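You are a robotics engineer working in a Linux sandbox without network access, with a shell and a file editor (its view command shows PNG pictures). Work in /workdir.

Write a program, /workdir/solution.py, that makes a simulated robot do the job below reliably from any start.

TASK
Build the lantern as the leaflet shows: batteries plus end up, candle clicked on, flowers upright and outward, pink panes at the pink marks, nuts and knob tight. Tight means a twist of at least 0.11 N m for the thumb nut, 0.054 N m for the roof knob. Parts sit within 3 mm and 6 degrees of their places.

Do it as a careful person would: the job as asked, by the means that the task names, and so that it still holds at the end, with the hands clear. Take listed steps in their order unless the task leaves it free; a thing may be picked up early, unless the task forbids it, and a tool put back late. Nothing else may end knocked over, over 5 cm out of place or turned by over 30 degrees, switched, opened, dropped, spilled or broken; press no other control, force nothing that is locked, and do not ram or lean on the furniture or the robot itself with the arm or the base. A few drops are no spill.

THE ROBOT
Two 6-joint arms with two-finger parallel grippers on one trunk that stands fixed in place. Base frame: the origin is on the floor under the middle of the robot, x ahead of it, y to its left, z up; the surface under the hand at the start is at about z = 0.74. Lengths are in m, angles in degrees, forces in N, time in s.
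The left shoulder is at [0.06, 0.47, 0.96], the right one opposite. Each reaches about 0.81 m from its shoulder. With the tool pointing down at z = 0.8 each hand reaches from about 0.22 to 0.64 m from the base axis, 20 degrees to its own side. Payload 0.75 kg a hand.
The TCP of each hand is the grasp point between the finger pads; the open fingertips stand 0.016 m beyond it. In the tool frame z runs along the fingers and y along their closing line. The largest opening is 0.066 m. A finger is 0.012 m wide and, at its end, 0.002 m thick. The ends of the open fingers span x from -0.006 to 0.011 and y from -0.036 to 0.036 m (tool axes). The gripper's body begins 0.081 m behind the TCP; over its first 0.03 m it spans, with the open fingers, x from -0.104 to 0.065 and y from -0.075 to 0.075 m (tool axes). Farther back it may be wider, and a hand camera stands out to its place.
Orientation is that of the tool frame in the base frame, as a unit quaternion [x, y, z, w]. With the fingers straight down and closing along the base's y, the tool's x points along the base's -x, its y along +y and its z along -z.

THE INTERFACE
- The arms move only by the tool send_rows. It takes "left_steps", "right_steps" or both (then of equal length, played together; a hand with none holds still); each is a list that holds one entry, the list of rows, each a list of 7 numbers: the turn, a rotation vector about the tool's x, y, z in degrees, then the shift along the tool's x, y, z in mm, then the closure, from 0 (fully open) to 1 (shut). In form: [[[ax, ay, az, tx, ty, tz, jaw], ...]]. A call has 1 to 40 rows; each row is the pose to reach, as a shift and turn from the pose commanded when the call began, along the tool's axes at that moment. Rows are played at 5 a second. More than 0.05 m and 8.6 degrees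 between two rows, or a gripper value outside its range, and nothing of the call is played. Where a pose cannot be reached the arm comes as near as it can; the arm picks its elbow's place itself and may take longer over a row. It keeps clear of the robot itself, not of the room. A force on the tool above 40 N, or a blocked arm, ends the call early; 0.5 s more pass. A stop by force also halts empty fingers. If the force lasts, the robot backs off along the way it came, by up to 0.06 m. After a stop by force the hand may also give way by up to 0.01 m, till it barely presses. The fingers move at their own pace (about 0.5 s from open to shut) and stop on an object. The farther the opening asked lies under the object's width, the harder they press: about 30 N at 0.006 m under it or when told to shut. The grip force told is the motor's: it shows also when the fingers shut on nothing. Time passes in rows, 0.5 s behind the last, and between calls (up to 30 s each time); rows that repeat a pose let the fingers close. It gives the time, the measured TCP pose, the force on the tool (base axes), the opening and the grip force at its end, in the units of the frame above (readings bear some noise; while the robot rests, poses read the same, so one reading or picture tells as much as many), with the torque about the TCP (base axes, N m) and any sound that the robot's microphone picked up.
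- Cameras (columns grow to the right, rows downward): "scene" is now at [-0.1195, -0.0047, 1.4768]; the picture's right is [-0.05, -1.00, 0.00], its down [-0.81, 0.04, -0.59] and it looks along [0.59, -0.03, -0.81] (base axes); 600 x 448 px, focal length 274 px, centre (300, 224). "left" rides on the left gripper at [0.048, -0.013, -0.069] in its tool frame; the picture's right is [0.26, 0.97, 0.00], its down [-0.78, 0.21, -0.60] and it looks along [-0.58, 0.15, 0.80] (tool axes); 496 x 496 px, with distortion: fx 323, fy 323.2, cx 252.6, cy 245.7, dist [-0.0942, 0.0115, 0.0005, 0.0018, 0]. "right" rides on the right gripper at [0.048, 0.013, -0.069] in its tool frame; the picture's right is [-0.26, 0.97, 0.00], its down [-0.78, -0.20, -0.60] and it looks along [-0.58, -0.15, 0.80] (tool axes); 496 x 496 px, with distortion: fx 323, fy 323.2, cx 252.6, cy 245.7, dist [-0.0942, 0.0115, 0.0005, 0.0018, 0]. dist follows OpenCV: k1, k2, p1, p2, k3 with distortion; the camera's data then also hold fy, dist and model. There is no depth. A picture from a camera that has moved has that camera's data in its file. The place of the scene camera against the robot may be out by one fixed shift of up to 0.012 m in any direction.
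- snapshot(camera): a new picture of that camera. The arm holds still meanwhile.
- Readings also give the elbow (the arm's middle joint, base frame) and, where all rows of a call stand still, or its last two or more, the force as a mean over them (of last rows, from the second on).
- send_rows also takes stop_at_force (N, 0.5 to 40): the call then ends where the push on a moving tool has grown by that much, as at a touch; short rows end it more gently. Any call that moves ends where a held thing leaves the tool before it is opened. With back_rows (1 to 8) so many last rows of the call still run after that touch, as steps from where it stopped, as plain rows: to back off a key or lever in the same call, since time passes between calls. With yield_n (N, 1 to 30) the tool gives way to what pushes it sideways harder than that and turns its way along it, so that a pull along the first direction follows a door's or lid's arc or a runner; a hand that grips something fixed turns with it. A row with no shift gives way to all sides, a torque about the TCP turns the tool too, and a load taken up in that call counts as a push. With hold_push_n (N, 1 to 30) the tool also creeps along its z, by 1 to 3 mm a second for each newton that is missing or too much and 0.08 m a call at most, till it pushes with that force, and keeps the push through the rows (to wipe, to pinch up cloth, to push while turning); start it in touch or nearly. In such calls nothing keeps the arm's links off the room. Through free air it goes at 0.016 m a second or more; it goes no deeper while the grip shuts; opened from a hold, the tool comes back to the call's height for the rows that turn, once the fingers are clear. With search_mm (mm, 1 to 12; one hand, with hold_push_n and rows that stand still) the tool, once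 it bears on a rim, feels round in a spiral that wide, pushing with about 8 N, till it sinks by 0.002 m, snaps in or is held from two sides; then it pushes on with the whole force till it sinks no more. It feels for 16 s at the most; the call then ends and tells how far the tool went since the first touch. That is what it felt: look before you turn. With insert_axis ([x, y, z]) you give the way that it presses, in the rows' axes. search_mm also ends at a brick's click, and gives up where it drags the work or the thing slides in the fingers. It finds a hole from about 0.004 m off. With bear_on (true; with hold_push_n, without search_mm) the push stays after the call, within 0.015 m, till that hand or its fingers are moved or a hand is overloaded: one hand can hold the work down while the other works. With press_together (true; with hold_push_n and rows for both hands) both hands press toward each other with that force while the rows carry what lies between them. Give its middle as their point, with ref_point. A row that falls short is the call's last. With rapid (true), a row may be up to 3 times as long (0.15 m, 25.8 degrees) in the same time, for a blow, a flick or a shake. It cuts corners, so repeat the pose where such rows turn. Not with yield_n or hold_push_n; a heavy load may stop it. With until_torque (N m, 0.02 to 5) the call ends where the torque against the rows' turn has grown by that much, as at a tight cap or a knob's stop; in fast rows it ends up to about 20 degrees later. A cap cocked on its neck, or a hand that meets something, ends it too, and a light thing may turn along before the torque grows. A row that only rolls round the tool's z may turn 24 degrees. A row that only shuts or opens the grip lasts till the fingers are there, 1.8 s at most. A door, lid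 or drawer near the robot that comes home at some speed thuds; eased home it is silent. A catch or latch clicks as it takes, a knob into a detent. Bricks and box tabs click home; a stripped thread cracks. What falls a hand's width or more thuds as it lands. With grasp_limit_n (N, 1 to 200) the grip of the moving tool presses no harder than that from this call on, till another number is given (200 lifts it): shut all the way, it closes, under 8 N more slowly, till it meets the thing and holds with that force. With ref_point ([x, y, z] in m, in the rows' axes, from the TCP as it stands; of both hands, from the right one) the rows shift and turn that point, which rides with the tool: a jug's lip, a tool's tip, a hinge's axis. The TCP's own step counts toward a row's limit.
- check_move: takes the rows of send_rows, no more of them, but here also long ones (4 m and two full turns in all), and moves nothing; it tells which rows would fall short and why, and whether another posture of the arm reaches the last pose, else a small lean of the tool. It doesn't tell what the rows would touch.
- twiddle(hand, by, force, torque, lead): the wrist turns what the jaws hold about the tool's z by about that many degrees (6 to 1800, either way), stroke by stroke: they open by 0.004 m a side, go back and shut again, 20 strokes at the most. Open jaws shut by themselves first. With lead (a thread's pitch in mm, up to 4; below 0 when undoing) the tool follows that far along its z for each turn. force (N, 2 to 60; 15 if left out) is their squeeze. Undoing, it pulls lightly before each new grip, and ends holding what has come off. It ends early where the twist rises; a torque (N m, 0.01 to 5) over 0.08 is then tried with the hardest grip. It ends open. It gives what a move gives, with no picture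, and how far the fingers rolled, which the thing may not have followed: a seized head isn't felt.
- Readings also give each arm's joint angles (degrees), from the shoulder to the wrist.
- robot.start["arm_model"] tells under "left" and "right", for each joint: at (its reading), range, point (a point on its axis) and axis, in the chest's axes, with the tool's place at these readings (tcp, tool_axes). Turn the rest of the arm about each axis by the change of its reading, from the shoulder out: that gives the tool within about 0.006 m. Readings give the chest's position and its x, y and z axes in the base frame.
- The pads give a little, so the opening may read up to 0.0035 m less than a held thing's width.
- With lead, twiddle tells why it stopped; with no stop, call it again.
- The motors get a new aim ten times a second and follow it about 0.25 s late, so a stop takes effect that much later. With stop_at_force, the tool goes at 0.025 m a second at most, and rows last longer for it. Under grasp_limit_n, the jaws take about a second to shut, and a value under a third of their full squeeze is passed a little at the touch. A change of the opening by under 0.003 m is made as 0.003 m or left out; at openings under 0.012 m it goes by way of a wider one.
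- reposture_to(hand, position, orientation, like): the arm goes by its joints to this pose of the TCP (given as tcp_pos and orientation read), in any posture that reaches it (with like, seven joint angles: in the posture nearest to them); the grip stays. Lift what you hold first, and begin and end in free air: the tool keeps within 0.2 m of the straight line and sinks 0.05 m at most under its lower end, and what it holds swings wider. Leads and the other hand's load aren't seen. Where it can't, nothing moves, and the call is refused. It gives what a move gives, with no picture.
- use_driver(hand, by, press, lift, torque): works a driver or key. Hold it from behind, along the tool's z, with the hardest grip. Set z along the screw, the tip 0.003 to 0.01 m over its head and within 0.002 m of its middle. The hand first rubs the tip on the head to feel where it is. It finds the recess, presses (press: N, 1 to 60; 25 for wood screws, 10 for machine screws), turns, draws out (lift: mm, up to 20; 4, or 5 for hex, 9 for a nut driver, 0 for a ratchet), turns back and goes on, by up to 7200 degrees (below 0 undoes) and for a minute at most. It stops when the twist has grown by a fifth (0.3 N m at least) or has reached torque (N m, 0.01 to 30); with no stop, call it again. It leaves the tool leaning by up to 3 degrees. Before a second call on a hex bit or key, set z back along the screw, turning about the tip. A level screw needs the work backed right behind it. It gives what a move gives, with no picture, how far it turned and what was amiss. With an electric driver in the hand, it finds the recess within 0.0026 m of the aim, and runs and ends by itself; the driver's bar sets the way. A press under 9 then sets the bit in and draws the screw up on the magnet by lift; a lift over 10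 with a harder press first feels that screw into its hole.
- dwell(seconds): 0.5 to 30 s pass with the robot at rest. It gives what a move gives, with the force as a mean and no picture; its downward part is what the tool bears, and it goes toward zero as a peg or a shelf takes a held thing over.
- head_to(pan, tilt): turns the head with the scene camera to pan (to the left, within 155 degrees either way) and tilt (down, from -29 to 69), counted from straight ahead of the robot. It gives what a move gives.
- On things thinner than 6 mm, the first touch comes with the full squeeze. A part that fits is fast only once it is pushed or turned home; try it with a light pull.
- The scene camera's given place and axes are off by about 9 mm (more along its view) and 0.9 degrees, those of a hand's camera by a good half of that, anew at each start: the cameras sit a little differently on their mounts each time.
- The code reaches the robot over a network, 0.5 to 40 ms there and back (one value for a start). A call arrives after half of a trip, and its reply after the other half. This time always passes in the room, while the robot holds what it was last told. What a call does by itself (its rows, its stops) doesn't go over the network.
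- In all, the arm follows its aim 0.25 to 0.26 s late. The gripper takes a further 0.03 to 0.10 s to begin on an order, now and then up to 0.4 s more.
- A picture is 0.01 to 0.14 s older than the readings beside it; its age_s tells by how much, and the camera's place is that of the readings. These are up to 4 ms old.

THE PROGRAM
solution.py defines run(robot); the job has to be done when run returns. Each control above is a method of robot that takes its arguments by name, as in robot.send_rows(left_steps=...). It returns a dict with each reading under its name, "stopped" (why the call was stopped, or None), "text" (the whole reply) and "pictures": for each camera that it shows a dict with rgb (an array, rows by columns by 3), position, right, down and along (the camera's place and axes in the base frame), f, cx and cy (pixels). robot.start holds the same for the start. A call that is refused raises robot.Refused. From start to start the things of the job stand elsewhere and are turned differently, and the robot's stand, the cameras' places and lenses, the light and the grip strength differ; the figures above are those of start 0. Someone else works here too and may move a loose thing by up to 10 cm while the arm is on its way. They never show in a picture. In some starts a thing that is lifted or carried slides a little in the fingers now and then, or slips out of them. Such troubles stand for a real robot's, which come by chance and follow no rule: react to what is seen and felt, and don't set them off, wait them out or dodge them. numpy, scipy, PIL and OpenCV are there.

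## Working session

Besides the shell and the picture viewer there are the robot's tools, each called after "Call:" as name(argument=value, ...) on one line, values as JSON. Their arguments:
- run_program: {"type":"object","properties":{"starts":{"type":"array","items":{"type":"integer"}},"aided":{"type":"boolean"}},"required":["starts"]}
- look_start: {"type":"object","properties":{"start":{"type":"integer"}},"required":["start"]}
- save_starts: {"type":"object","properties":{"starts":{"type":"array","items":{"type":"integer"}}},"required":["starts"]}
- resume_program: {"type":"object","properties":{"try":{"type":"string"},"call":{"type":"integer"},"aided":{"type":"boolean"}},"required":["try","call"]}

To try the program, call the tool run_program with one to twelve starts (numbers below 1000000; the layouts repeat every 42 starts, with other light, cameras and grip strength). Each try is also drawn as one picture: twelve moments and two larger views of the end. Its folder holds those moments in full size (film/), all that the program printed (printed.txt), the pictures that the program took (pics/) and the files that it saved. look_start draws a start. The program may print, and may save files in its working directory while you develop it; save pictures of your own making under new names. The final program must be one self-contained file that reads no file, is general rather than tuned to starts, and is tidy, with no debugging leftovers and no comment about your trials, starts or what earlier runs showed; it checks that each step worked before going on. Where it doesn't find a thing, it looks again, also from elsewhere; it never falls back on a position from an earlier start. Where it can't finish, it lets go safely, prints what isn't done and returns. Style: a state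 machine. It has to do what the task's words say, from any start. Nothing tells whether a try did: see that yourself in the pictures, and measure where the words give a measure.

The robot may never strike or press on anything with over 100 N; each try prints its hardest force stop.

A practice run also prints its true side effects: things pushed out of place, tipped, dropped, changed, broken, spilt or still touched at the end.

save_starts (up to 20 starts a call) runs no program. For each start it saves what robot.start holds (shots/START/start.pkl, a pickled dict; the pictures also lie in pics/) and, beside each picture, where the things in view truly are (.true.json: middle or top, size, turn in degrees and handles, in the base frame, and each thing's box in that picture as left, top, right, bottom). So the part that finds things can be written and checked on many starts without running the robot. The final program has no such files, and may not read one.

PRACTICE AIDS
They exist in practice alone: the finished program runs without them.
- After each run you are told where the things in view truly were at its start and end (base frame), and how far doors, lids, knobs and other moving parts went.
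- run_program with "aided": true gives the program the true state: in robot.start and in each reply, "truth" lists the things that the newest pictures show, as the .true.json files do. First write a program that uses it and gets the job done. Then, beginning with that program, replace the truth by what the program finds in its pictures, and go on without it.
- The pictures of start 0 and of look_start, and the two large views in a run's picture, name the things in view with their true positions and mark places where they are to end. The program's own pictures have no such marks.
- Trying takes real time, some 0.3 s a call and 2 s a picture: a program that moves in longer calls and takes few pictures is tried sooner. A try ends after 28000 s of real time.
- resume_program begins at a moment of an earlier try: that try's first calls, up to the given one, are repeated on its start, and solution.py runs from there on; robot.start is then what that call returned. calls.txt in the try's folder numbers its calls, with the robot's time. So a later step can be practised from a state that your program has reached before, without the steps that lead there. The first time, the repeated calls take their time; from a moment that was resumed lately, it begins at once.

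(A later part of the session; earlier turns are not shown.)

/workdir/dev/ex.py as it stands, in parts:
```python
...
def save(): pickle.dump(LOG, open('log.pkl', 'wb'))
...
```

Call:
run_program(starts=[212,216,219,223,227,230,234,237,242,245,248,251])

```text
start 212: the program ran to its end; ended at 3465 s after 1896 calls; force stops 0; side effects: none; picture: runs/049_start212/film.png
truly, at the start (base frame, m): battery holder middle [0.301, -0.343, 0.774], turned 4.0 degrees; battery middle [0.247, -0.266, 0.747], turned 92.0 degrees; battery middle [0.584, 0.186, 0.776], turned -161.0 degrees; corner post middle [0.545, 0.15, 0.811], turned -90.0 degrees; corner post middle [0.545, 0.21, 0.811], turned -90.0 degrees; corner post middle [0.545, 0.27, 0.811], turned -90.0 degrees; corner post middle [0.545, 0.33, 0.811], turned -90.0 degrees; pink flower pane middle [0.553, -0.18, 0.807], turned -90.0 degrees; blue flower pane middle [0.553, -0.31, 0.807], turned -90.0 degrees; pink flower pane middle [0.483, -0.18, 0.807], turned -90.0 degrees; blue flower pane middle [0.483, -0.31, 0.807], turned -90.0 degrees; top frame middle [0.39, 0.3, 0.768], turned -90.0 degrees; lantern roof middle [0.325, 0.148, 0.778], turned -79.0 degrees; candle middle [0.424, -0.294, 0.778], turned -49.0 degrees; thumb nut middle [0.25, -0.137, 0.746], turned 110.0 degrees; thumb nut middle [0.265, -0.198, 0.749], turned -122.0 degrees
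truly, at the end (base frame, m): corner post middle [0.427, -0.058, 0.827], turned -91.0 degrees; corner post middle [0.528, 0.04, 0.827], turned 179.0 degrees; corner post middle [0.527, -0.059, 0.827], turned 178.0 degrees; corner post middle [0.428, 0.043, 0.827], turned -93.0 degrees; pink flower pane middle [0.427, -0.008, 0.829], turned -91.0 degrees; blue flower pane middle [0.478, 0.042, 0.829], turned 179.0 degrees; blue flower pane middle [0.477, -0.058, 0.829], turned -1.0 degrees; top frame middle [0.477, -0.008, 0.89], turned -1.0 degrees; lantern roof middle [0.478, -0.007, 0.914], turned 108.0 degrees; thumb nut middle [0.427, -0.057, 0.899], turned -51.0 degrees; thumb nut middle [0.429, 0.043, 0.899], turned 86.0 degrees; thumb nut middle [0.529, 0.041, 0.899], turned 5.0 degrees; thumb nut middle [0.527, -0.059, 0.899], turned 138.0 degrees; roof knob middle [0.478, -0.007, 0.942], turned -32.0 degrees
Trouble: the battery holder is not where it was
The battery holder is in its place.
The battery is in its place.
The battery is in its place.
The candle is in its place.
The corner post is in its place.
The corner post is in its place.
The corner post is in its place.
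The corner post is in its place.
The pink pane is in its place.
The blue pane is in its place.
The blue pane is in its place.
The pink pane is in its place.
The top frame is in its place.
The thumb nut has borne a twist of 0.23 N m.
The thumb nut is in its place.
The thumb nut has borne a twist of 0.26 N m.
The thumb nut is in its place.
Trouble: the thumb nut is not where it was
The thumb nut has borne a twist of 0.38 N m.
The thumb nut is in its place.
Trouble: the turning hand was stopped
The thumb nut has borne a twist of 0.35 N m.
The thumb nut is in its place.
The roof is in its place.
The roof knob has borne a twist of 0.25 N m.
The roof knob is in its place.
The lantern is built.

start 216: the program ran to its end; ended at 3118 s after 1742 calls; force stops 0; side effects: none; picture: runs/049_start216/film.png
truly, at the start (base frame, m): battery holder middle [0.405, -0.15, 0.774], turned -90.0 degrees; battery middle [0.603, -0.077, 0.765], turned -111.0 degrees; battery middle [0.506, 0.201, 0.776], turned 156.0 degrees; corner post middle [0.545, 0.15, 0.811], turned -90.0 degrees; corner post middle [0.545, 0.21, 0.811], turned -90.0 degrees; corner post middle [0.545, 0.27, 0.811], turned -90.0 degrees; corner post middle [0.545, 0.33, 0.811], turned -90.0 degrees; pink flower pane middle [0.553, -0.18, 0.807], turned -90.0 degrees; blue flower pane middle [0.553, -0.31, 0.807], turned -90.0 degrees; pink flower pane middle [0.483, -0.18, 0.807], turned -90.0 degrees; blue flower pane middle [0.483, -0.31, 0.807], turned -90.0 degrees; top frame middle [0.39, 0.3, 0.768], turned -90.0 degrees; lantern roof middle [0.33, 0.153, 0.778], turned 38.0 degrees; candle middle [0.437, -0.283, 0.778], turned -73.0 degrees; thumb nut middle [0.276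, -0.122, 0.757], turned -155.0 degrees; thumb nut middle [0.294, -0.187, 0.757], turned 63.0 degrees
truly, at the end (base frame, m): corner post middle [0.419, -0.062, 0.827], turned -91.0 degrees; corner post middle [0.422, 0.039, 0.827], turned -92.0 degrees; corner post middle [0.52, -0.063, 0.827], turned -91.0 degrees; corner post middle [0.522, 0.037, 0.827], turned -91.0 degrees; pink flower pane middle [0.42, -0.011, 0.83], turned -91.0 degrees; blue flower pane middle [0.472, 0.039, 0.829], turned 179.0 degrees; blue flower pane middle [0.47, -0.063, 0.829], turned -1.0 degrees; top frame middle [0.471, -0.012, 0.89], turned -1.0 degrees; lantern roof middle [0.471, -0.011, 0.914], turned 57.0 degrees; thumb nut middle [0.522, 0.037, 0.899], turned -149.0 degrees; thumb nut middle [0.52, -0.063, 0.899], turned -77.0 degrees; thumb nut middle [0.422, 0.039, 0.899], turned -173.0 degrees; thumb nut middle [0.42, -0.061, 0.899], turned 157.0 degrees; roof knob middle [0.471, -0.011, 0.942], turned 46.0 degrees
The battery holder is in its place.
The battery is in its place.
The battery is in its place.
The candle is in its place.
The corner post is in its place.
The corner post is in its place.
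The corner post is in its place.
The corner post is in its place.
The pink pane is in its place.
The blue pane is in its place.
The blue pane is in its place.
The pink pane is in its place.
The top frame is in its place.
The thumb nut has borne a twist of 0.27 N m.
The thumb nut is in its place.
The thumb nut has borne a twist of 0.25 N m.
The thumb nut is in its place.
The thumb nut has borne a twist of 0.25 N m.
The thumb nut is in its place.
The thumb nut has borne a twist of 0.35 N m.
The thumb nut is in its place.
The roof is in its place.
The roof knob has borne a twist of 0.19 N m.
The roof knob is in its place.
The lantern is built.

start 219: the program ran to its end; ended at 3787 s after 2217 calls; force stops 0; side effects: none; picture: runs/049_start219/film.png
truly, at the start (base frame, m): battery holder middle [0.455, -0.15, 0.774], turned -90.0 degrees; battery middle [0.334, -0.129, 0.776], turned 54.0 degrees; battery middle [0.673, -0.133, 0.747], turned 90.0 degrees; corner post middle [0.595, 0.15, 0.811], turned -90.0 degrees; corner post middle [0.595, 0.21, 0.811], turned -90.0 degrees; corner post middle [0.595, 0.27, 0.811], turned -90.0 degrees; corner post middle [0.595, 0.33, 0.811], turned -90.0 degrees; pink flower pane middle [0.603, -0.18, 0.807], turned -90.0 degrees; blue flower pane middle [0.603, -0.31, 0.807], turned -90.0 degrees; pink flower pane middle [0.533, -0.18, 0.807], turned -90.0 degrees; blue flower pane middle [0.533, -0.31, 0.807], turned -90.0 degrees; top frame middle [0.44, 0.3, 0.768], turned -90.0 degrees; lantern roof middle [0.387, 0.155, 0.778], turned 18.0 degrees; candle middle [0.455, -0.245, 0.793], turned 90.0 degrees; thumb nut middle [0.392, -0.067, 0.757], turned 26.0 degrees; thumb nut middle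 [0.313, -0.218, 0.751], turned -94.0 degrees
truly, at the end (base frame, m): corner post middle [0.475, -0.048, 0.827], turned -96.0 degrees; corner post middle [0.575, -0.06, 0.827], turned 174.0 degrees; corner post middle [0.486, 0.051, 0.827], turned -97.0 degrees; pink flower pane middle [0.48, 0.001, 0.829], turned -97.0 degrees; blue flower pane middle [0.525, -0.054, 0.829], turned -6.0 degrees; top frame middle [0.531, -0.005, 0.89], turned -6.0 degrees; lantern roof middle [0.532, -0.005, 0.914], turned 148.0 degrees; thumb nut middle [0.586, 0.04, 0.899], turned 29.0 degrees; thumb nut middle [0.476, -0.048, 0.899], turned -173.0 degrees; thumb nut middle [0.487, 0.051, 0.899], turned -78.0 degrees; thumb nut middle [0.575, -0.059, 0.899], turned 160.0 degrees; roof knob middle [0.532, -0.005, 0.942], turned -171.0 degrees
The battery holder is in its place.
The battery is in its place.
Trouble: the battery is not where it was
The battery is in its place.
The candle is in its place.
The corner post is in its place.
The corner post is in its place.
The corner post is in its place.
The corner post is in its place.
The pink pane is in its place.
The blue pane is in its place.
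The blue pane is in its place.
The pink pane is in its place.
The top frame is in its place.
Trouble: no free way for the left arm
The thumb nut has borne a twist of 0.22 N m.
The thumb nut is in its place.
The thumb nut has borne a twist of 0.25 N m.
The thumb nut is in its place.
The thumb nut has borne a twist of 0.19 N m.
The thumb nut is in its place.
The thumb nut has borne a twist of 0.32 N m.
The thumb nut is in its place.
The roof is in its place.
The roof knob has borne a twist of 0.25 N m.
The roof knob is in its place.
The lantern is built.

start 223: the program ran to its end; ended at 3071 s after 1725 calls; force stops 0; side effects: none; picture: runs/049_start223/film.png
truly, at the start (base frame, m): battery holder middle [0.261, 0.046, 0.77], turned -128.0 degrees; battery middle [0.264, -0.185, 0.765], turned 125.0 degrees; battery middle [0.605, -0.124, 0.765], turned -123.0 degrees; corner post middle [0.545, 0.15, 0.811], turned -90.0 degrees; corner post middle [0.545, 0.21, 0.811], turned -90.0 degrees; corner post middle [0.545, 0.27, 0.811], turned -90.0 degrees; corner post middle [0.545, 0.33, 0.811], turned -90.0 degrees; pink flower pane middle [0.553, -0.18, 0.807], turned -90.0 degrees; blue flower pane middle [0.553, -0.31, 0.807], turned -90.0 degrees; pink flower pane middle [0.483, -0.18, 0.807], turned -90.0 degrees; blue flower pane middle [0.483, -0.31, 0.807], turned -90.0 degrees; top frame middle [0.39, 0.3, 0.768], turned -90.0 degrees; lantern roof middle [0.305, 0.163, 0.778], turned -104.0 degrees; candle middle [0.392, -0.211, 0.778], turned 156.0 degrees; thumb nut middle [0.335, -0.078, 0.757], turned 5.0 degrees; thumb nut middle [0.325, -0.19, 0.757], turned 90.0 degrees
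truly, at the end (base frame, m): corner post middle [0.432, -0.051, 0.827], turned -1.0 degrees; corner post middle [0.434, 0.049, 0.827], turned -92.0 degrees; pink flower pane middle [0.432, -0.002, 0.829], turned -91.0 degrees; top frame middle [0.483, -0.002, 0.89], turned -1.0 degrees; lantern roof middle [0.484, -0.002, 0.914], turned -117.0 degrees; thumb nut middle [0.532, -0.053, 0.899], turned -108.0 degrees; thumb nut middle [0.534, 0.047, 0.899], turned -7.0 degrees; thumb nut middle [0.432, -0.051, 0.899], turned -41.0 degrees; thumb nut middle [0.434, 0.049, 0.899], turned -96.0 degrees; roof knob middle [0.484, -0.002, 0.942], turned 153.0 degrees
The battery holder is in its place.
The battery is in its place.
The battery is in its place.
The candle is in its place.
The corner post is in its place.
The corner post is in its place.
The corner post is in its place.
The corner post is in its place.
The pink pane is in its place.
The blue pane is in its place.
The blue pane is in its place.
The pink pane is in its place.
The top frame is in its place.
The thumb nut has borne a twist of 0.20 N m.
The thumb nut is in its place.
The thumb nut has borne a twist of 0.23 N m.
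The thumb nut is in its place.
The thumb nut has borne a twist of 0.27 N m.
The thumb nut is in its place.
The thumb nut has borne a twist of 0.34 N m.
The thumb nut is in its place.
The roof is in its place.
The roof knob has borne a twist of 0.19 N m.
The roof knob is in its place.
The lantern is built.

start 227: the program ran to its end; ended at 3290 s after 1871 calls; force stops 0; side effects: none; picture: runs/049_start227/film.png
truly, at the start (base frame, m): battery holder middle [0.437, -0.236, 0.774], turned -38.0 degrees; battery middle [0.514, 0.111, 0.776], turned -97.0 degrees; battery middle [0.395, 0.153, 0.776], turned 5.0 degrees; corner post middle [0.595, 0.1, 0.811], turned -90.0 degrees; corner post middle [0.595, 0.16, 0.811], turned -90.0 degrees; corner post middle [0.595, 0.22, 0.811], turned -90.0 degrees; corner post middle [0.595, 0.28, 0.811], turned -90.0 degrees; pink flower pane middle [0.603, -0.23, 0.807], turned -90.0 degrees; blue flower pane middle [0.603, -0.36, 0.807], turned -90.0 degrees; pink flower pane middle [0.533, -0.23, 0.807], turned -90.0 degrees; blue flower pane middle [0.533, -0.36, 0.807], turned -90.0 degrees; top frame middle [0.44, 0.25, 0.768], turned -90.0 degrees; lantern roof middle [0.359, 0.073, 0.778], turned -10.0 degrees; candle middle [0.447, -0.348, 0.778], turned -168.0 degrees; thumb nut middle [0.406, -0.129, 0.757], turned -135.0 degrees; thumb nut middle [0.331, -0.267, 0.757], turned 113.0 degrees
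truly, at the end (base frame, m): corner post middle [0.454, -0.091, 0.827], turned 86.0 degrees; corner post middle [0.461, 0.009, 0.827], turned -94.0 degrees; corner post middle [0.561, 0.001, 0.827], turned 176.0 degrees; corner post middle [0.554, -0.099, 0.827], turned -94.0 degrees; pink flower pane middle [0.457, -0.042, 0.829], turned -94.0 degrees; blue flower pane middle [0.511, 0.005, 0.829], turned 176.0 degrees; blue flower pane middle [0.504, -0.096, 0.829], turned -4.0 degrees; top frame middle [0.508, -0.045, 0.89], turned -94.0 degrees; lantern roof middle [0.508, -0.044, 0.914], turned -178.0 degrees; thumb nut middle [0.462, 0.009, 0.899], turned -136.0 degrees; thumb nut middle [0.554, -0.098, 0.899], turned 134.0 degrees; thumb nut middle [0.454, -0.091, 0.899], turned 138.0 degrees; thumb nut middle [0.561, 0.001, 0.899], turned 157.0 degrees; roof knob middle [0.508, -0.044, 0.942], turned -111.0 degrees
The battery holder is in its place.
The battery is in its place.
The battery is in its place.
The candle is in its place.
The corner post is in its place.
The corner post is in its place.
The corner post is in its place.
The corner post is in its place.
The pink pane is in its place.
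The blue pane is in its place.
The blue pane is in its place.
The pink pane is in its place.
The top frame is in its place.
The thumb nut has borne a twist of 0.20 N m.
The thumb nut is in its place.
The thumb nut has borne a twist of 0.22 N m.
The thumb nut is in its place.
The thumb nut has borne a twist of 0.18 N m.
The thumb nut is in its place.
The thumb nut has borne a twist of 0.27 N m.
The thumb nut is in its place.
The roof is in its place.
The roof knob has borne a twist of 0.26 N m.
The roof knob is in its place.
The lantern is built.

start 230: the program ran to its end; ended at 3022 s after 1688 calls; force stops 0; side effects: none; picture: runs/049_start230/film.png
truly, at the start (base frame, m): battery holder middle [0.286, -0.374, 0.774], turned 37.0 degrees; battery middle [0.32, -0.254, 0.776], turned 63.0 degrees; battery middle [0.293, -0.002, 0.776], turned 100.0 degrees; corner post middle [0.545, 0.15, 0.811], turned -90.0 degrees; corner post middle [0.545, 0.21, 0.811], turned -90.0 degrees; corner post middle [0.545, 0.27, 0.811], turned -90.0 degrees; corner post middle [0.545, 0.33, 0.811], turned -90.0 degrees; pink flower pane middle [0.553, -0.18, 0.807], turned -90.0 degrees; blue flower pane middle [0.553, -0.31, 0.807], turned -90.0 degrees; pink flower pane middle [0.483, -0.18, 0.807], turned -90.0 degrees; blue flower pane middle [0.483, -0.31, 0.807], turned -90.0 degrees; top frame middle [0.39, 0.3, 0.768], turned -90.0 degrees; lantern roof middle [0.293, 0.148, 0.778], turned 168.0 degrees; candle middle [0.405, -0.245, 0.793], turned 90.0 degrees; thumb nut middle [0.287, -0.148, 0.757], turned 140.0 degrees; thumb nut middle [0.282, -0.197, 0.757], turned 116.0 degrees
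truly, at the end (base frame, m): corner post middle [0.428, -0.05, 0.827], turned -94.0 degrees; corner post middle [0.529, -0.057, 0.827], turned 176.0 degrees; corner post middle [0.435, 0.05, 0.827], turned -95.0 degrees; pink flower pane middle [0.431, 0.001, 0.829], turned -94.0 degrees; blue flower pane middle [0.479, -0.053, 0.829], turned -4.0 degrees; top frame middle [0.482, -0.003, 0.89], turned -3.0 degrees; lantern roof middle [0.482, -0.003, 0.914], turned -139.0 degrees; thumb nut middle [0.535, 0.043, 0.899], turned 57.0 degrees; thumb nut middle [0.528, -0.056, 0.899], turned -25.0 degrees; thumb nut middle [0.435, 0.05, 0.899], turned -159.0 degrees; thumb nut middle [0.428, -0.049, 0.899], turned 132.0 degrees; roof knob middle [0.482, -0.003, 0.942], turned 5.0 degrees
The battery holder is in its place.
The battery is in its place.
The battery is in its place.
The candle is in its place.
The corner post is in its place.
The corner post is in its place.
The corner post is in its place.
The corner post is in its place.
The pink pane is in its place.
The blue pane is in its place.
The blue pane is in its place.
The pink pane is in its place.
The top frame is in its place.
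The thumb nut has borne a twist of 0.23 N m.
The thumb nut is in its place.
The thumb nut has borne a twist of 0.17 N m.
The thumb nut is in its place.
The thumb nut has borne a twist of 0.29 N m.
The thumb nut is in its place.
The thumb nut has borne a twist of 0.35 N m.
The thumb nut is in its place.
The roof is in its place.
The roof knob has borne a twist of 0.23 N m.
The roof knob is in its place.
The lantern is built.

start 234: the program ran to its end; ended at 1667 s after 942 calls; force stops 0; side effects: lan cell1 on the floor; picture: runs/049_start234/film.png
truly, at the start (base frame, m): battery holder middle [0.454, 0.087, 0.774], turned -10.0 degrees; battery middle [0.301, 0.171, 0.776], turned -82.0 degrees; corner post middle [0.545, 0.05, 0.811], turned -90.0 degrees; corner post middle [0.545, 0.11, 0.811], turned -90.0 degrees; corner post middle [0.545, 0.17, 0.811], turned -90.0 degrees; corner post middle [0.545, 0.23, 0.811], turned -90.0 degrees; pink flower pane middle [0.553, -0.28, 0.807], turned -90.0 degrees; blue flower pane middle [0.553, -0.41, 0.807], turned -90.0 degrees; pink flower pane middle [0.483, -0.28, 0.807], turned -90.0 degrees; blue flower pane middle [0.483, -0.41, 0.807], turned -90.0 degrees; top frame middle [0.39, 0.2, 0.768], turned -90.0 degrees; lantern roof middle [0.302, -0.003, 0.778], turned -68.0 degrees; candle middle [0.36, -0.368, 0.778], turned -94.0 degrees; thumb nut middle [0.312, -0.189, 0.757], turned 121.0 degrees; thumb nut middle [0.243, -0.28, 0.746], turned 178.0 degrees; thumb nut middle [0.257, -0.36, 0.746], turned 146.0 degrees
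truly, at the end (base frame, m): battery holder middle [0.481, -0.1, 0.79], turned -90.0 degrees; battery middle [0.481, -0.11, 0.801], turned 79.0 degrees; corner post middle [0.545, 0.05, 0.811], turned -90.0 degrees; corner post middle [0.545, 0.11, 0.811], turned -90.0 degrees; corner post middle [0.545, 0.17, 0.811], turned -90.0 degrees; corner post middle [0.545, 0.23, 0.811], turned -90.0 degrees; pink flower pane middle [0.553, -0.28, 0.807], turned -90.0 degrees; blue flower pane middle [0.553, -0.41, 0.807], turned -90.0 degrees; pink flower pane middle [0.483, -0.28, 0.807], turned -90.0 degrees; blue flower pane middle [0.483, -0.41, 0.807], turned -90.0 degrees; top frame middle [0.39, 0.2, 0.768], turned -90.0 degrees; lantern roof middle [0.302, -0.003, 0.778], turned -68.0 degrees; candle middle [0.36, -0.368, 0.778], turned -94.0 degrees; thumb nut middle [0.312, -0.189, 0.757], turned 121.0 degrees; thumb nut middle [0.243, -0.28, 0.746], turned 178.0 degrees; thumb nut middle [0.257, -0.36, 0.746], turned 146.0 degrees
Trouble: no free way for the right arm
The battery holder is in its place.
Trouble: the battery slipped out of the fingers
The battery is in its place.
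Trouble: the battery is not where it was
Trouble: found no battery
Trouble: found no battery
Trouble: found no battery
Trouble: the battery is not where it was
Trouble: found no battery
Trouble: found no battery
Trouble: found no battery
Trouble: found no way to bring the battery to its place
Trouble: the battery is not where it was
Not done: battery, candle, corner post, corner post, corner post, corner post, pink pane, blue pane, blue pane, pink pane, top frame, thumb nut, thumb nut, thumb nut, thumb nut, roof, roof knob

start 237: the program ran to its end; ended at 3433 s after 1957 calls; force stops 0; side effects: none; picture: runs/049_start237/film.png
truly, at the start (base frame, m): battery holder middle [0.253, -0.098, 0.765], turned -76.0 degrees; battery middle [0.283, 0.198, 0.776], turned -81.0 degrees; battery middle [0.265, -0.2, 0.765], turned -172.0 degrees; corner post middle [0.545, 0.1, 0.811], turned -90.0 degrees; corner post middle [0.545, 0.16, 0.811], turned -90.0 degrees; corner post middle [0.545, 0.22, 0.811], turned -90.0 degrees; corner post middle [0.545, 0.28, 0.811], turned -90.0 degrees; pink flower pane middle [0.553, -0.23, 0.807], turned -90.0 degrees; blue flower pane middle [0.553, -0.36, 0.807], turned -90.0 degrees; pink flower pane middle [0.483, -0.23, 0.807], turned -90.0 degrees; blue flower pane middle [0.483, -0.36, 0.807], turned -90.0 degrees; top frame middle [0.39, 0.25, 0.768], turned -90.0 degrees; lantern roof middle [0.436, 0.11, 0.778], turned -176.0 degrees; candle middle [0.403, -0.279, 0.778], turned 163.0 degrees; thumb nut middle [0.353, -0.168, 0.757], turned 62.0 degrees; thumb nut middle [0.276, -0.272, 0.757], turned 49.0 degrees
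truly, at the end (base frame, m): corner post middle [0.419, -0.092, 0.827], turned 173.0 degrees; corner post middle [0.43, 0.008, 0.827], turned -97.0 degrees; corner post middle [0.53, -0.004, 0.827], turned 174.0 degrees; corner post middle [0.519, -0.103, 0.827], turned -96.0 degrees; pink flower pane middle [0.424, -0.043, 0.829], turned -97.0 degrees; blue flower pane middle [0.48, 0.002, 0.829], turned 173.0 degrees; top frame middle [0.474, -0.048, 0.89], turned -96.0 degrees; lantern roof middle [0.474, -0.047, 0.914], turned 168.0 degrees; thumb nut middle [0.53, -0.003, 0.899], turned 49.0 degrees; thumb nut middle [0.43, 0.008, 0.899], turned -25.0 degrees; thumb nut middle [0.518, -0.103, 0.899], turned -30.0 degrees; thumb nut middle [0.419, -0.091, 0.899], turned -129.0 degrees; roof knob middle [0.474, -0.047, 0.942], turned 66.0 degrees
The battery holder is in its place.
The battery is in its place.
Trouble: found no battery
The battery is in its place.
The candle is in its place.
The corner post is in its place.
The corner post is in its place.
The corner post is in its place.
The corner post is in its place.
The pink pane is in its place.
The blue pane is in its place.
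The blue pane is in its place.
The pink pane is in its place.
The top frame is in its place.
The thumb nut has borne a twist of 0.24 N m.
The thumb nut is in its place.
The thumb nut has borne a twist of 0.26 N m.
The thumb nut is in its place.
The thumb nut has borne a twist of 0.30 N m.
The thumb nut is in its place.
The thumb nut has borne a twist of 0.28 N m.
The thumb nut is in its place.
Trouble: the roof is not where it was
The roof is in its place.
The roof knob has borne a twist of 0.18 N m.
The roof knob is in its place.
The lantern is built.

start 242: the program ran to its end; ended at 4121 s after 2290 calls; force stops 0; side effects: none; picture: runs/049_start242/film.png
truly, at the start (base frame, m): battery holder middle [0.517, -0.476, 0.763], turned -15.0 degrees; battery middle [0.338, 0.231, 0.776], turned -75.0 degrees; battery middle [0.407, -0.358, 0.776], turned 30.0 degrees; corner post middle [0.595, 0.1, 0.811], turned -90.0 degrees; corner post middle [0.595, 0.16, 0.811], turned -90.0 degrees; corner post middle [0.595, 0.22, 0.811], turned -90.0 degrees; corner post middle [0.595, 0.28, 0.811], turned -90.0 degrees; pink flower pane middle [0.603, -0.23, 0.807], turned -90.0 degrees; blue flower pane middle [0.603, -0.36, 0.807], turned -90.0 degrees; pink flower pane middle [0.533, -0.23, 0.807], turned -90.0 degrees; blue flower pane middle [0.533, -0.36, 0.807], turned -90.0 degrees; top frame middle [0.44, 0.25, 0.768], turned -90.0 degrees; lantern roof middle [0.336, 0.077, 0.778], turned -26.0 degrees; candle middle [0.455, -0.295, 0.793], turned 90.0 degrees; thumb nut middle [0.366, -0.135, 0.757], turned 89.0 degrees; thumb nut middle [0.293, -0.216, 0.746], turned -2.0 degrees
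truly, at the end (base frame, m): corner post middle [0.457, -0.093, 0.827], turned -94.0 degrees; corner post middle [0.464, 0.007, 0.827], turned -94.0 degrees; corner post middle [0.563, 0.0, 0.827], turned 176.0 degrees; corner post middle [0.556, -0.1, 0.827], turned -94.0 degrees; pink flower pane middle [0.46, -0.043, 0.829], turned -94.0 degrees; blue flower pane middle [0.514, 0.003, 0.829], turned 176.0 degrees; blue flower pane middle [0.506, -0.097, 0.829], turned -4.0 degrees; top frame middle [0.509, -0.047, 0.89], turned -94.0 degrees; lantern roof middle [0.509, -0.047, 0.914], turned 180.0 degrees; thumb nut middle [0.563, 0.0, 0.899], turned -45.0 degrees; thumb nut middle [0.556, -0.099, 0.899], turned 104.0 degrees; thumb nut middle [0.457, -0.092, 0.899], turned -68.0 degrees; thumb nut middle [0.464, 0.007, 0.899], turned 35.0 degrees; roof knob middle [0.509, -0.047, 0.942], turned -136.0 degrees
The battery holder is in its place.
The battery is in its place.
The battery is in its place.
The candle is in its place.
The corner post is in its place.
The corner post is in its place.
The corner post is in its place.
The corner post is in its place.
Trouble: the arm does not reach
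Trouble: the arm does not reach
Trouble: the arm does not reach
The pink pane is in its place.
The blue pane is in its place.
The blue pane is in its place.
The pink pane is in its place.
The top frame is in its place.
The thumb nut has borne a twist of 0.21 N m.
The thumb nut is in its place.
The thumb nut has borne a twist of 0.20 N m.
The thumb nut is in its place.
The thumb nut has borne a twist of 0.24 N m.
The thumb nut is in its place.
Trouble: the thumb nut is not where it was
Trouble: the thumb nut is not where it was
Trouble: found no thumb nut
Trouble: the thumb nut is not where it was
The thumb nut has borne a twist of 0.29 N m.
The thumb nut is in its place.
The roof is in its place.
The roof knob has borne a twist of 0.21 N m.
The roof knob is in its place.
The lantern is built.

start 245: the program ran to its end; ended at 2771 s after 1748 calls; force stops 0; side effects: none; picture: runs/049_start245/film.png
truly, at the start (base frame, m): battery holder middle [0.301, -0.05, 0.764], turned 99.0 degrees; battery middle [0.294, -0.258, 0.765], turned -75.0 degrees; battery middle [0.356, 0.063, 0.776], turned -87.0 degrees; corner post middle [0.595, 0.15, 0.811], turned -90.0 degrees; corner post middle [0.595, 0.21, 0.811], turned -90.0 degrees; corner post middle [0.595, 0.27, 0.811], turned -90.0 degrees; corner post middle [0.595, 0.33, 0.811], turned -90.0 degrees; pink flower pane middle [0.603, -0.18, 0.807], turned -90.0 degrees; blue flower pane middle [0.603, -0.31, 0.807], turned -90.0 degrees; pink flower pane middle [0.533, -0.18, 0.807], turned -90.0 degrees; blue flower pane middle [0.533, -0.31, 0.807], turned -90.0 degrees; top frame middle [0.44, 0.3, 0.768], turned -90.0 degrees; lantern roof middle [0.378, 0.155, 0.778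], turned 42.0 degrees; candle middle [0.461, -0.268, 0.778], turned -149.0 degrees; thumb nut middle [0.434, -0.102, 0.757], turned -8.0 degrees; thumb nut middle [0.315, -0.225, 0.749], turned 92.0 degrees
truly, at the end (base frame, m): corner post middle [0.497, -0.039, 0.827], turned 2.0 degrees; corner post middle [0.597, -0.036, 0.827], turned -178.0 degrees; corner post middle [0.493, 0.061, 0.827], turned -88.0 degrees; corner post middle [0.594, 0.064, 0.827], turned -87.0 degrees; pink flower pane middle [0.596, 0.015, 0.829], turned 92.0 degrees; pink flower pane middle [0.624, 0.142, 0.765], turned 26.0 degrees; blue flower pane middle [0.547, -0.038, 0.829], turned 2.0 degrees; top frame middle [0.44, 0.3, 0.768], turned -90.0 degrees; lantern roof middle [0.378, 0.155, 0.778], turned 42.0 degrees; candle middle [0.546, 0.013, 0.819], turned -161.0 degrees; thumb nut middle [0.434, -0.102, 0.757], turned -8.0 degrees; thumb nut middle [0.315, -0.225, 0.749], turned 93.0 degrees; thumb nut middle [0.359, -0.241, 0.757], turned -167.0 degrees; thumb nut middle [0.375, -0.31, 0.757], turned 90.0 degrees; roof knob middle [0.489, -0.403, 0.751], turned 81.0 degrees
The battery holder is in its place.
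The battery is in its place.
Trouble: the battery is not where it was
The battery is in its place.
Trouble: the candle does not go in
Trouble: the candle does not go in
The candle is in its place.
The corner post is in its place.
The corner post is in its place.
The corner post is in its place.
The corner post is in its place.
Trouble: the pink pane slipped out of the fingers
The pink pane is in its place.
The blue pane is in its place.
The blue pane is in its place.
Trouble: found no pink pane
Trouble: found no pink pane
Trouble: found no pink pane
Trouble: found no pink pane
Trouble: found no pink pane
Trouble: found no pink pane
Trouble: found no pink pane
Trouble: found no pink pane
Trouble: found no pink pane
Trouble: found no pink pane
Not done: pink pane, top frame, thumb nut, thumb nut, thumb nut, thumb nut, roof, roof knob

start 248: the program ran to its end; ended at 3509 s after 2018 calls; force stops 0; side effects: none; picture: runs/049_start248/film.png
truly, at the start (base frame, m): battery holder middle [0.365, -0.078, 0.774], turned 68.0 degrees; battery middle [0.658, 0.075, 0.765], turned 148.0 degrees; battery middle [0.505, 0.141, 0.776], turned -148.0 degrees; corner post middle [0.595, 0.15, 0.811], turned -90.0 degrees; corner post middle [0.595, 0.21, 0.811], turned -90.0 degrees; corner post middle [0.595, 0.27, 0.811], turned -90.0 degrees; corner post middle [0.595, 0.33, 0.811], turned -90.0 degrees; pink flower pane middle [0.603, -0.18, 0.807], turned -90.0 degrees; blue flower pane middle [0.603, -0.31, 0.807], turned -90.0 degrees; pink flower pane middle [0.533, -0.18, 0.807], turned -90.0 degrees; blue flower pane middle [0.533, -0.31, 0.807], turned -90.0 degrees; top frame middle [0.44, 0.3, 0.768], turned -90.0 degrees;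 lantern roof middle [0.354, 0.157, 0.778], turned 116.0 degrees; candle middle [0.455, -0.245, 0.793], turned 90.0 degrees; thumb nut middle [0.311, -0.141, 0.746], turned -100.0 degrees; thumb nut middle [0.402, -0.199, 0.757], turned -175.0 degrees
truly, at the end (base frame, m): corner post middle [0.576, 0.047, 0.827], turned 89.0 degrees; corner post middle [0.475, 0.049, 0.827], turned -91.0 degrees; corner post middle [0.475, -0.052, 0.827], turned -91.0 degrees; corner post middle [0.575, -0.053, 0.827], turned -90.0 degrees; pink flower pane middle [0.475, -0.001, 0.829], turned -90.0 degrees; blue flower pane middle [0.526, 0.048, 0.829], turned 179.0 degrees; blue flower pane middle [0.525, -0.053, 0.829], turned 0.0 degrees; top frame middle [0.525, -0.002, 0.89], turned -90.0 degrees; lantern roof middle [0.525, -0.001, 0.914], turned 121.0 degrees; thumb nut middle [0.575, -0.053, 0.899], turned -94.0 degrees; thumb nut middle [0.576, 0.047, 0.899], turned -124.0 degrees; thumb nut middle [0.475, -0.052, 0.899], turned 175.0 degrees; thumb nut middle [0.476, 0.048, 0.899], turned -85.0 degrees; roof knob middle [0.525, -0.001, 0.942], turned 172.0 degrees
The battery holder is in its place.
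The battery is in its place.
The battery is in its place.
The candle is in its place.
The corner post is in its place.
The corner post is in its place.
The corner post is in its place.
The corner post is in its place.
The pink pane is in its place.
The blue pane is in its place.
The blue pane is in its place.
The pink pane is in its place.
Trouble: the top frame is not seated
The top frame is in its place.
The thumb nut has borne a twist of 0.30 N m.
The thumb nut is in its place.
The thumb nut has borne a twist of 0.20 N m.
The thumb nut is in its place.
The thumb nut has borne a twist of 0.29 N m.
The thumb nut is in its place.
The thumb nut has borne a twist of 0.27 N m.
The thumb nut is in its place.
Trouble: the roof slipped out of the fingers
The roof is in its place.
The roof knob has borne a twist of 0.27 N m.
The roof knob is in its place.
The lantern is built.

start 251: the program ran to its end; ended at 3539 s after 2018 calls; force stops 0; side effects: none; picture: runs/049_start251/film.png
truly, at the start (base frame, m): battery holder middle [0.527, -0.465, 0.768], turned -83.0 degrees; battery middle [0.55, 0.25, 0.776], turned -138.0 degrees; battery middle [0.658, 0.088, 0.765], turned 91.0 degrees; corner post middle [0.595, 0.1, 0.811], turned -90.0 degrees; corner post middle [0.595, 0.16, 0.811], turned -90.0 degrees; corner post middle [0.595, 0.22, 0.811], turned -90.0 degrees; corner post middle [0.595, 0.28, 0.811], turned -90.0 degrees; pink flower pane middle [0.603, -0.23, 0.807], turned -90.0 degrees; blue flower pane middle [0.603, -0.36, 0.807], turned -90.0 degrees; pink flower pane middle [0.533, -0.23, 0.807], turned -90.0 degrees; blue flower pane middle [0.533, -0.36, 0.807], turned -90.0 degrees; top frame middle [0.44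, 0.25, 0.768], turned -90.0 degrees; lantern roof middle [0.472, 0.101, 0.778], turned 105.0 degrees; candle middle [0.413, -0.295, 0.778], turned -167.0 degrees; thumb nut middle [0.411, -0.131, 0.757], turned -5.0 degrees; thumb nut middle [0.317, -0.258, 0.751], turned 67.0 degrees
truly, at the end (base frame, m): corner post middle [0.544, -0.104, 0.827], turned 169.0 degrees; corner post middle [0.564, -0.006, 0.827], turned -11.0 degrees; corner post middle [0.465, 0.014, 0.827], turned -102.0 degrees; corner post middle [0.446, -0.085, 0.827], turned 169.0 degrees; pink flower pane middle [0.455, -0.035, 0.829], turned -101.0 degrees; blue flower pane middle [0.514, 0.004, 0.829], turned 169.0 degrees; blue flower pane middle [0.495, -0.095, 0.829], turned -11.0 degrees; top frame middle [0.505, -0.045, 0.89], turned -102.0 degrees; lantern roof middle [0.505, -0.044, 0.914], turned 102.0 degrees; thumb nut middle [0.544, -0.104, 0.899], turned -114.0 degrees; thumb nut middle [0.446, -0.084, 0.899], turned 140.0 degrees; thumb nut middle [0.465, 0.014, 0.899], turned 96.0 degrees; thumb nut middle [0.563, -0.005, 0.899], turned 27.0 degrees; roof knob middle [0.505, -0.044, 0.942], turned 71.0 degrees
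The battery holder is in its place.
The battery is in its place.
The battery is in its place.
The candle is in its place.
The corner post is in its place.
The corner post is in its place.
The corner post is in its place.
The corner post is in its place.
Trouble: the arm does not reach
Trouble: the arm does not reach
Trouble: the arm does not reach
The pink pane is in its place.
The blue pane is in its place.
The blue pane is in its place.
The pink pane is in its place.
The top frame is in its place.
The thumb nut has borne a twist of 0.23 N m.
The thumb nut is in its place.
The thumb nut has borne a twist of 0.25 N m.
The thumb nut is in its place.
The thumb nut has borne a twist of 0.18 N m.
The thumb nut is in its place.
The thumb nut has borne a twist of 0.28 N m.
The thumb nut is in its place.
The roof is in its place.
The roof knob has borne a twist of 0.25 N m.
The roof knob is in its place.
The lantern is built.
```

```bash
cd /workdir
ls runs/049_start234/pics | grep png | tr '\n' ' ' | cut -c1-1500; cat runs/049_start234/calls.txt | awk '{printf "%s:%s:%s ", $1,$2,substr($4,1,4)} NR==260{exit}'
```

```text
000_left.png 000_right.png 000_scene.png 004_scene.png 008_left.png 011_left.png 015_left.png 021_right.png 025_right.png 029_right.png 035_left.png 041_right.png 047_left.png 053_right.png 059_left.png 065_right.png 069_right.png 073_right.png 076_right.png 080_right.png 086_left.png 090_left.png 095_left.png 1000_left.png 102_left.png 106_left.png 114_right.png 116_left.png 125_left.png 126_right.png 136_left.png 139_left.png 146_right.png 153_right.png 162_left.png 165_left.png 169_left.png 172_left.png 175_left.png 179_left.png 182_left.png 185_left.png 189_left.png 192_left.png 195_left.png 202_right.png 205_right.png 209_right.png 214_left.png 217_left.png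 223_right.png 226_right.png 231_right.png 236_right.png 243_left.png 245_right.png 253_left.png 254_right.png 261_right.png 264_right.png 270_right.png 273_right.png 276_right.png 279_right.png 282_right.png 288_left.png 291_left.png 296_right.png 299_right.png 303_right.png 306_right.png 309_right.png 314_left.png 320_right.png 323_right.png 326_right.png 331_left.png 337_right.png 340_right.png 343_right.png 346_right.png 349_right.png 355_left.png 360_right.png 363_right.png 369_left.png 374_left.png 379_right.png 382_right.png 388_left.png 391_left.png 396_right.png 399_right.png 404_left.png 410_right.png 415_left.png 418_left.png 423_right.png 427_right.png 432_left.png 437_right.png 440_right.png 445_left.png 451_right.png 456_left.png 459_left.png 464_right.png 468_right.png 473_left.png 478_right.png 483_left
1:1.9:repo 2:3.3:repo 3:4.4:head 4:4.4:snap 5:5.9:chec 6:10.2:send 7:10.2:snap 8:11.5:chec 9:14.4:send 10:14.4:snap 11:14.9:chec 12:21.0:send 13:21.0:snap 14:21.5:chec 15:27.8:send 16:27.9:chec 17:31.2:send 18:31.3:snap 19:32.5:chec 20:37.6:send 21:37.6:snap 22:38.3:chec 23:44.2:send 24:44.2:snap 25:44.7:chec 26:48.9:send 27:49.3:chec 28:52.2:send 29:52.2:snap 30:52.5:chec 31:55.4:send 32:55.7:chec 33:59.8:send 34:59.8:snap 35:60.1:chec 36:64.3:send 37:64.5:chec 38:67.4:send 39:67.4:snap 40:67.7:chec 41:70.6:send 42:70.8:chec 43:74.1:send 44:74.1:snap 45:74.4:chec 46:77.7:send 47:78.0:chec 48:81.3:send 49:81.3:snap 50:81.6:chec 51:85.0:send 52:85.3:chec 53:89.4:send 54:89.4:snap 55:105.2:chec 56:107.7:send 57:107.7:snap 58:108.0:chec 59:112.1:send 60:112.1:snap 61:112.3:chec 62:114.7:send 63:114.7:snap 64:115.0:chec 65:120.3:send 66:120.3:snap 67:121.8:chec 68:128.1:send 69:128.2:chec 70:132.2:send 71:132.2:snap 72:132.4:chec 73:137.1:send 74:137.1:snap 75:141.6:send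 76:141.6:chec 77:145.2:send 78:145.2:snap 79:147.7:send 80:149.4:send 81:150.7:send 82:152.0:send 83:153.9:send 84:153.9:snap 85:154.9:chec 86:159.2:send 87:160.3:send 88:160.4:snap 89:161.1:chec 90:169.6:send 91:170.3:send 92:171.5:send 93:171.8:chec 94:176.7:send 95:176.7:snap 96:176.9:chec 97:176.9:snap 98:178.8:send 99:180.2:send 100:182.5:send 101:183.4:send 102:184.1:send 103:185.0:send 104:187.9:send 105:187.9:snap 106:188.1:snap 107:189.3:chec 108:194.2:send 109:194.3:chec 110:199.4:send 111:200.9:send 112:201.0:chec 113:205.0:send 114:205.0:snap 115:205.2:chec 116:209.7:send 117:209.7:snap 118:212.2:send 119:212.2:chec 120:216.1:send 121:216.2:chec 122:221.5:send 123:221.5:snap 124:223.6:send 125:224.5:send 126:226.2:send 127:227.9:send 128:230.2:send 129:230.2:snap 130:231.4:chec 131:233.8:send 132:234.5:repo 133:234.6:chec 134:239.5:send 135:239.9:chec 136:243.8:send 137:243.8:snap 138:244.3:chec 139:247.0:send 140:247.0:snap 141:249.8:chec 142:252.2:send 143:252.2:snap 144:252.7:chec 145:256.2:send 146:256.2:snap 147:259.2:chec 148:262.9:send 149:262.9:snap 150:263.5:chec 151:265.6:send 152:265.6:snap 153:267.9:chec 154:270.8:send 155:270.8:snap 156:271.3:chec 157:274.2:send 158:274.2:snap 159:277.6:chec 160:280.5:send 161:280.5:snap 162:280.9:chec 163:283.7:send 164:283.7:snap 165:287.4:chec 166:289.1:send 167:289.1:snap 168:289.3:chec 169:296.1:send 170:297.4:send 171:297.5:chec 172:303.0:send 173:303.0:snap 174:305.8:chec 175:309.9:send 176:309.9:snap 177:310.3:chec 178:315.2:send 179:315.2:snap 180:318.6:chec 181:324.1:send 182:324.4:chec 183:327.5:send 184:327.5:snap 185:327.9:chec 186:331.5:send 187:331.5:snap 188:333.5:chec 189:338.3:send 190:338.4:chec 191:342.6:send 192:342.6:snap 193:342.9:chec 194:348.0:send 195:348.0:snap 196:350.1:send 197:350.2:chec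 198:353.5:send 199:353.5:snap 200:355.6:send 201:357.3:send 202:358.6:send 203:360.9:send 204:360.9:snap 205:361.8:chec 206:370.5:send 207:373.4:send 208:373.5:chec 209:377.4:send 210:377.4:snap 211:377.7:chec 212:377.7:snap 213:379.6:send 214:380.5:send 215:382.4:send 216:383.7:send 217:384.4:send 218:386.0:send 219:388.9:send 220:388.9:snap 221:389.1:snap 222:389.6:chec 223:393.5:send 224:394.7:send 225:395.1:chec 226:398.0:send 227:398.0:snap 228:398.6:chec 229:407.2:send 230:407.2:snap 231:407.7:chec 232:412.0:send 233:412.5:chec 234:415.6:send 235:415.6:snap 236:416.1:chec 237:418.8:send 238:418.8:snap 239:420.7:chec 240:423.9:send 241:423.9:snap 242:424.5:chec 243:427.2:send 244:427.2:snap 245:430.2:chec 246:433.3:send 247:433.3:snap 248:433.5:chec 249:437.0:send 250:437.3:chec 251:440.2:send 252:440.3:snap 253:442.5:chec 254:445.6:send 255:445.6:snap 256:445.8:chec 257:449.9:send 258:450.3:chec 259:455.0:send 260:455.0:snap 
```

View /workdir/runs/049_start234/film.png

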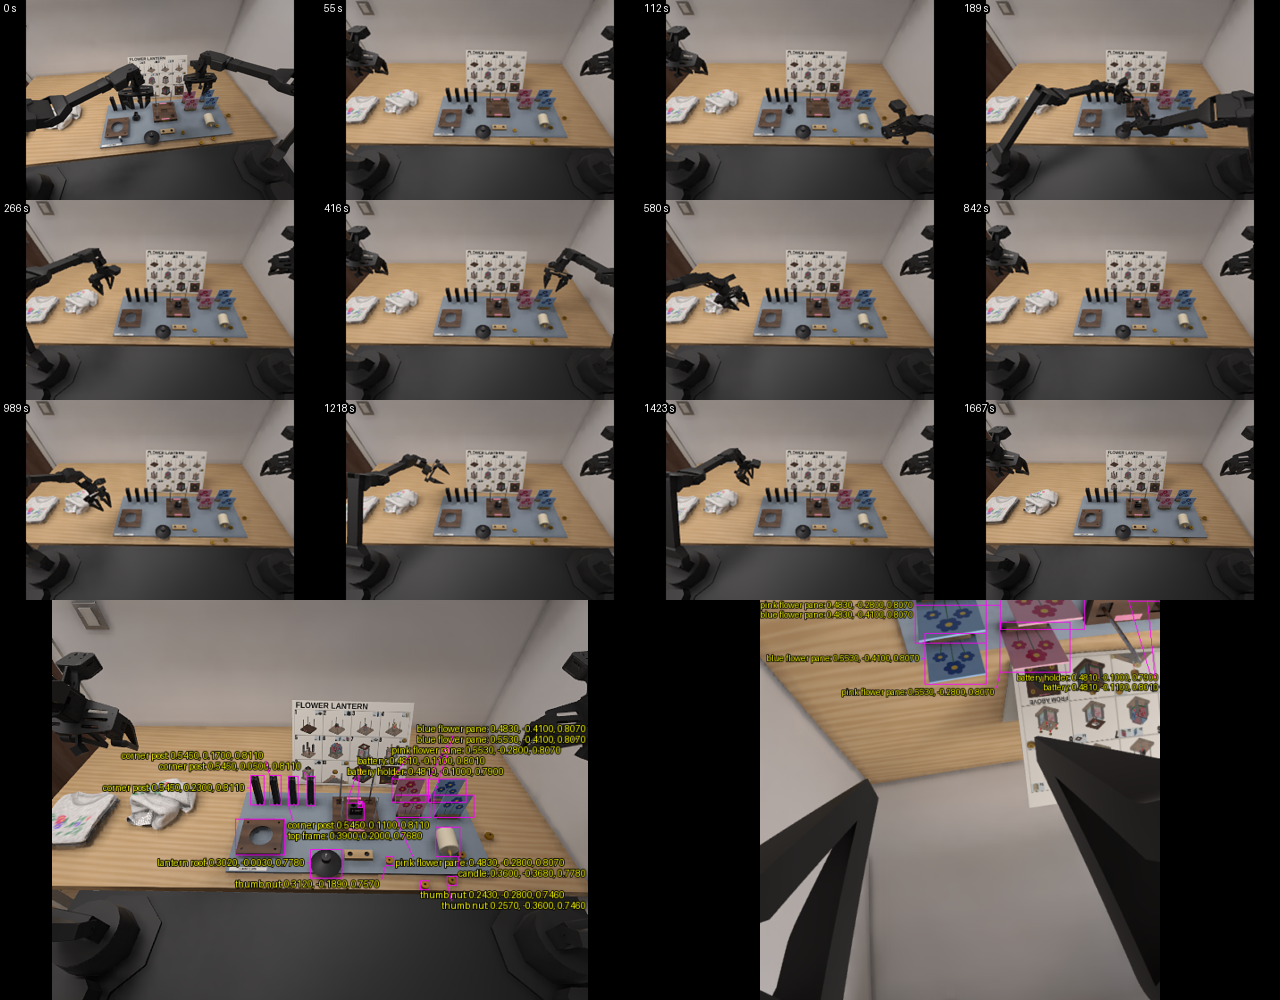

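View /workdir/runs/049_start245/film.png

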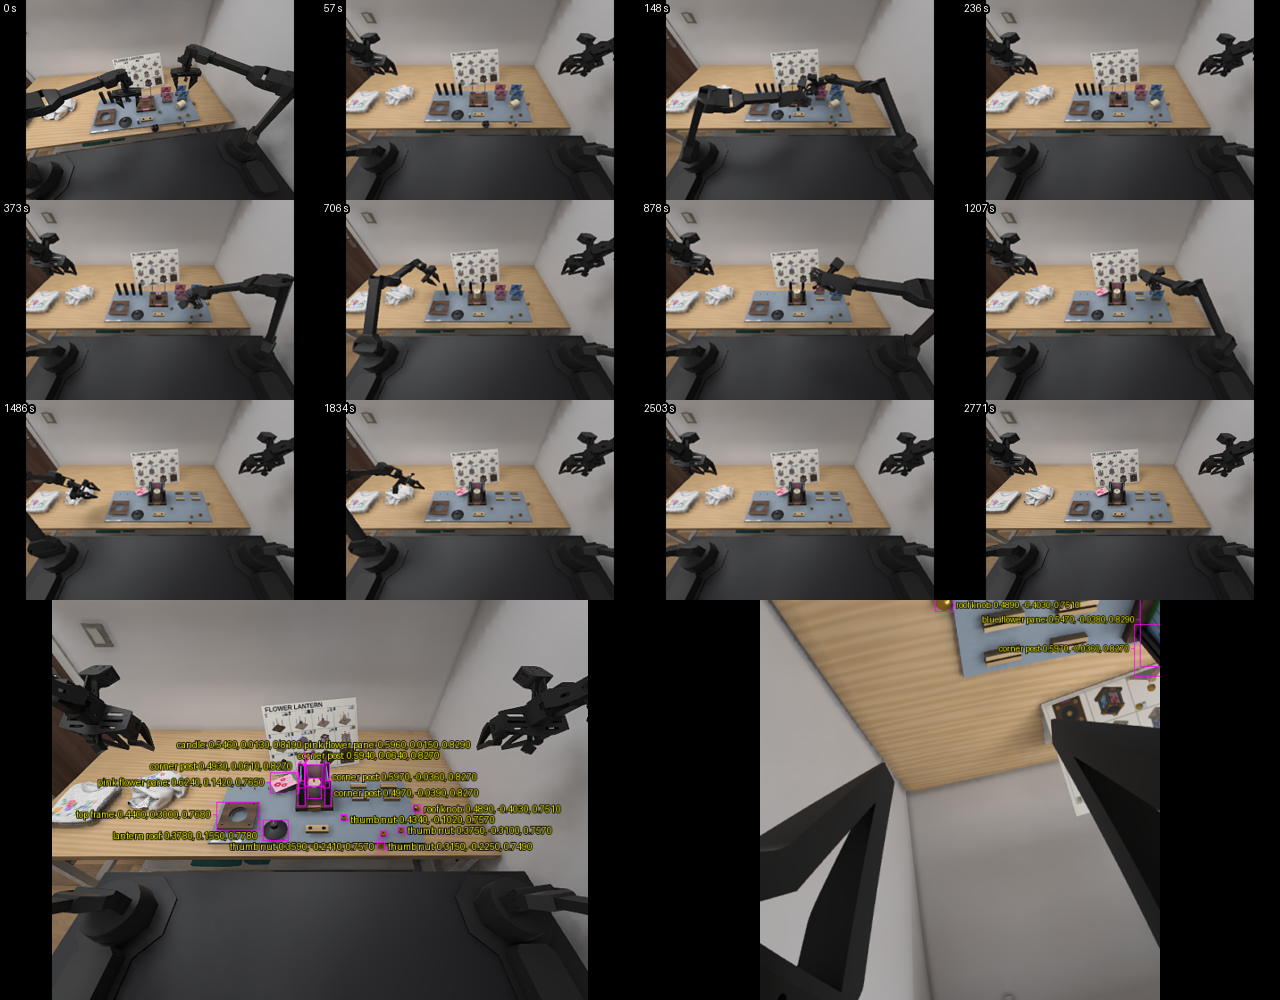

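```bash
cd /workdir; cat > /tmp/pm.py <<'E'
import sys,glob,os,re
from PIL import Image,ImageDraw
def table(run):
    calls=[l.split() for l in open(f'/workdir/runs/{run}/calls.txt')]
    snaps=[(int(c[0]),float(c[1])) for c in calls if c[3]=='snapshot']
    pics=sorted((f for f in glob.glob(f'/workdir/runs/{run}/pics/*.png') if not os.path.basename(f).startswith('000')),key=lambda f:int(os.path.basename(f).split('_')[0]))
    return snaps,pics
if __name__=='__main__':
    run,a,b=sys.argv[1],int(sys.argv[2]),int(sys.argv[3]); cols=int(sys.argv[4]) if sys.argv[4:] else 3
    snaps,pics=table(run); print(len(snaps),len(pics))
    sel=[(s,p) for s,p in zip(snaps,pics) if a<=s[0]<=b]
    w=1500//cols
    S=Image.new('RGB',(w*cols,w*((len(sel)+cols-1)//cols)))
    for k,(s,p) in enumerate(sel):
        im=Image.open(p).convert('RGB').point(lambda v:int(255*(v/255)**.7)).resize((w,w)); ImageDraw.Draw(im).text((4,4),f'{s} {os.path.basename(p)}',fill=(0,255,0)); S.paste(im,(k%cols*w,k//cols*w))
    S.save('/tmp/a.png')
E
python /tmp/pm.py 049_start234 114 140
```

```text
234 234
```

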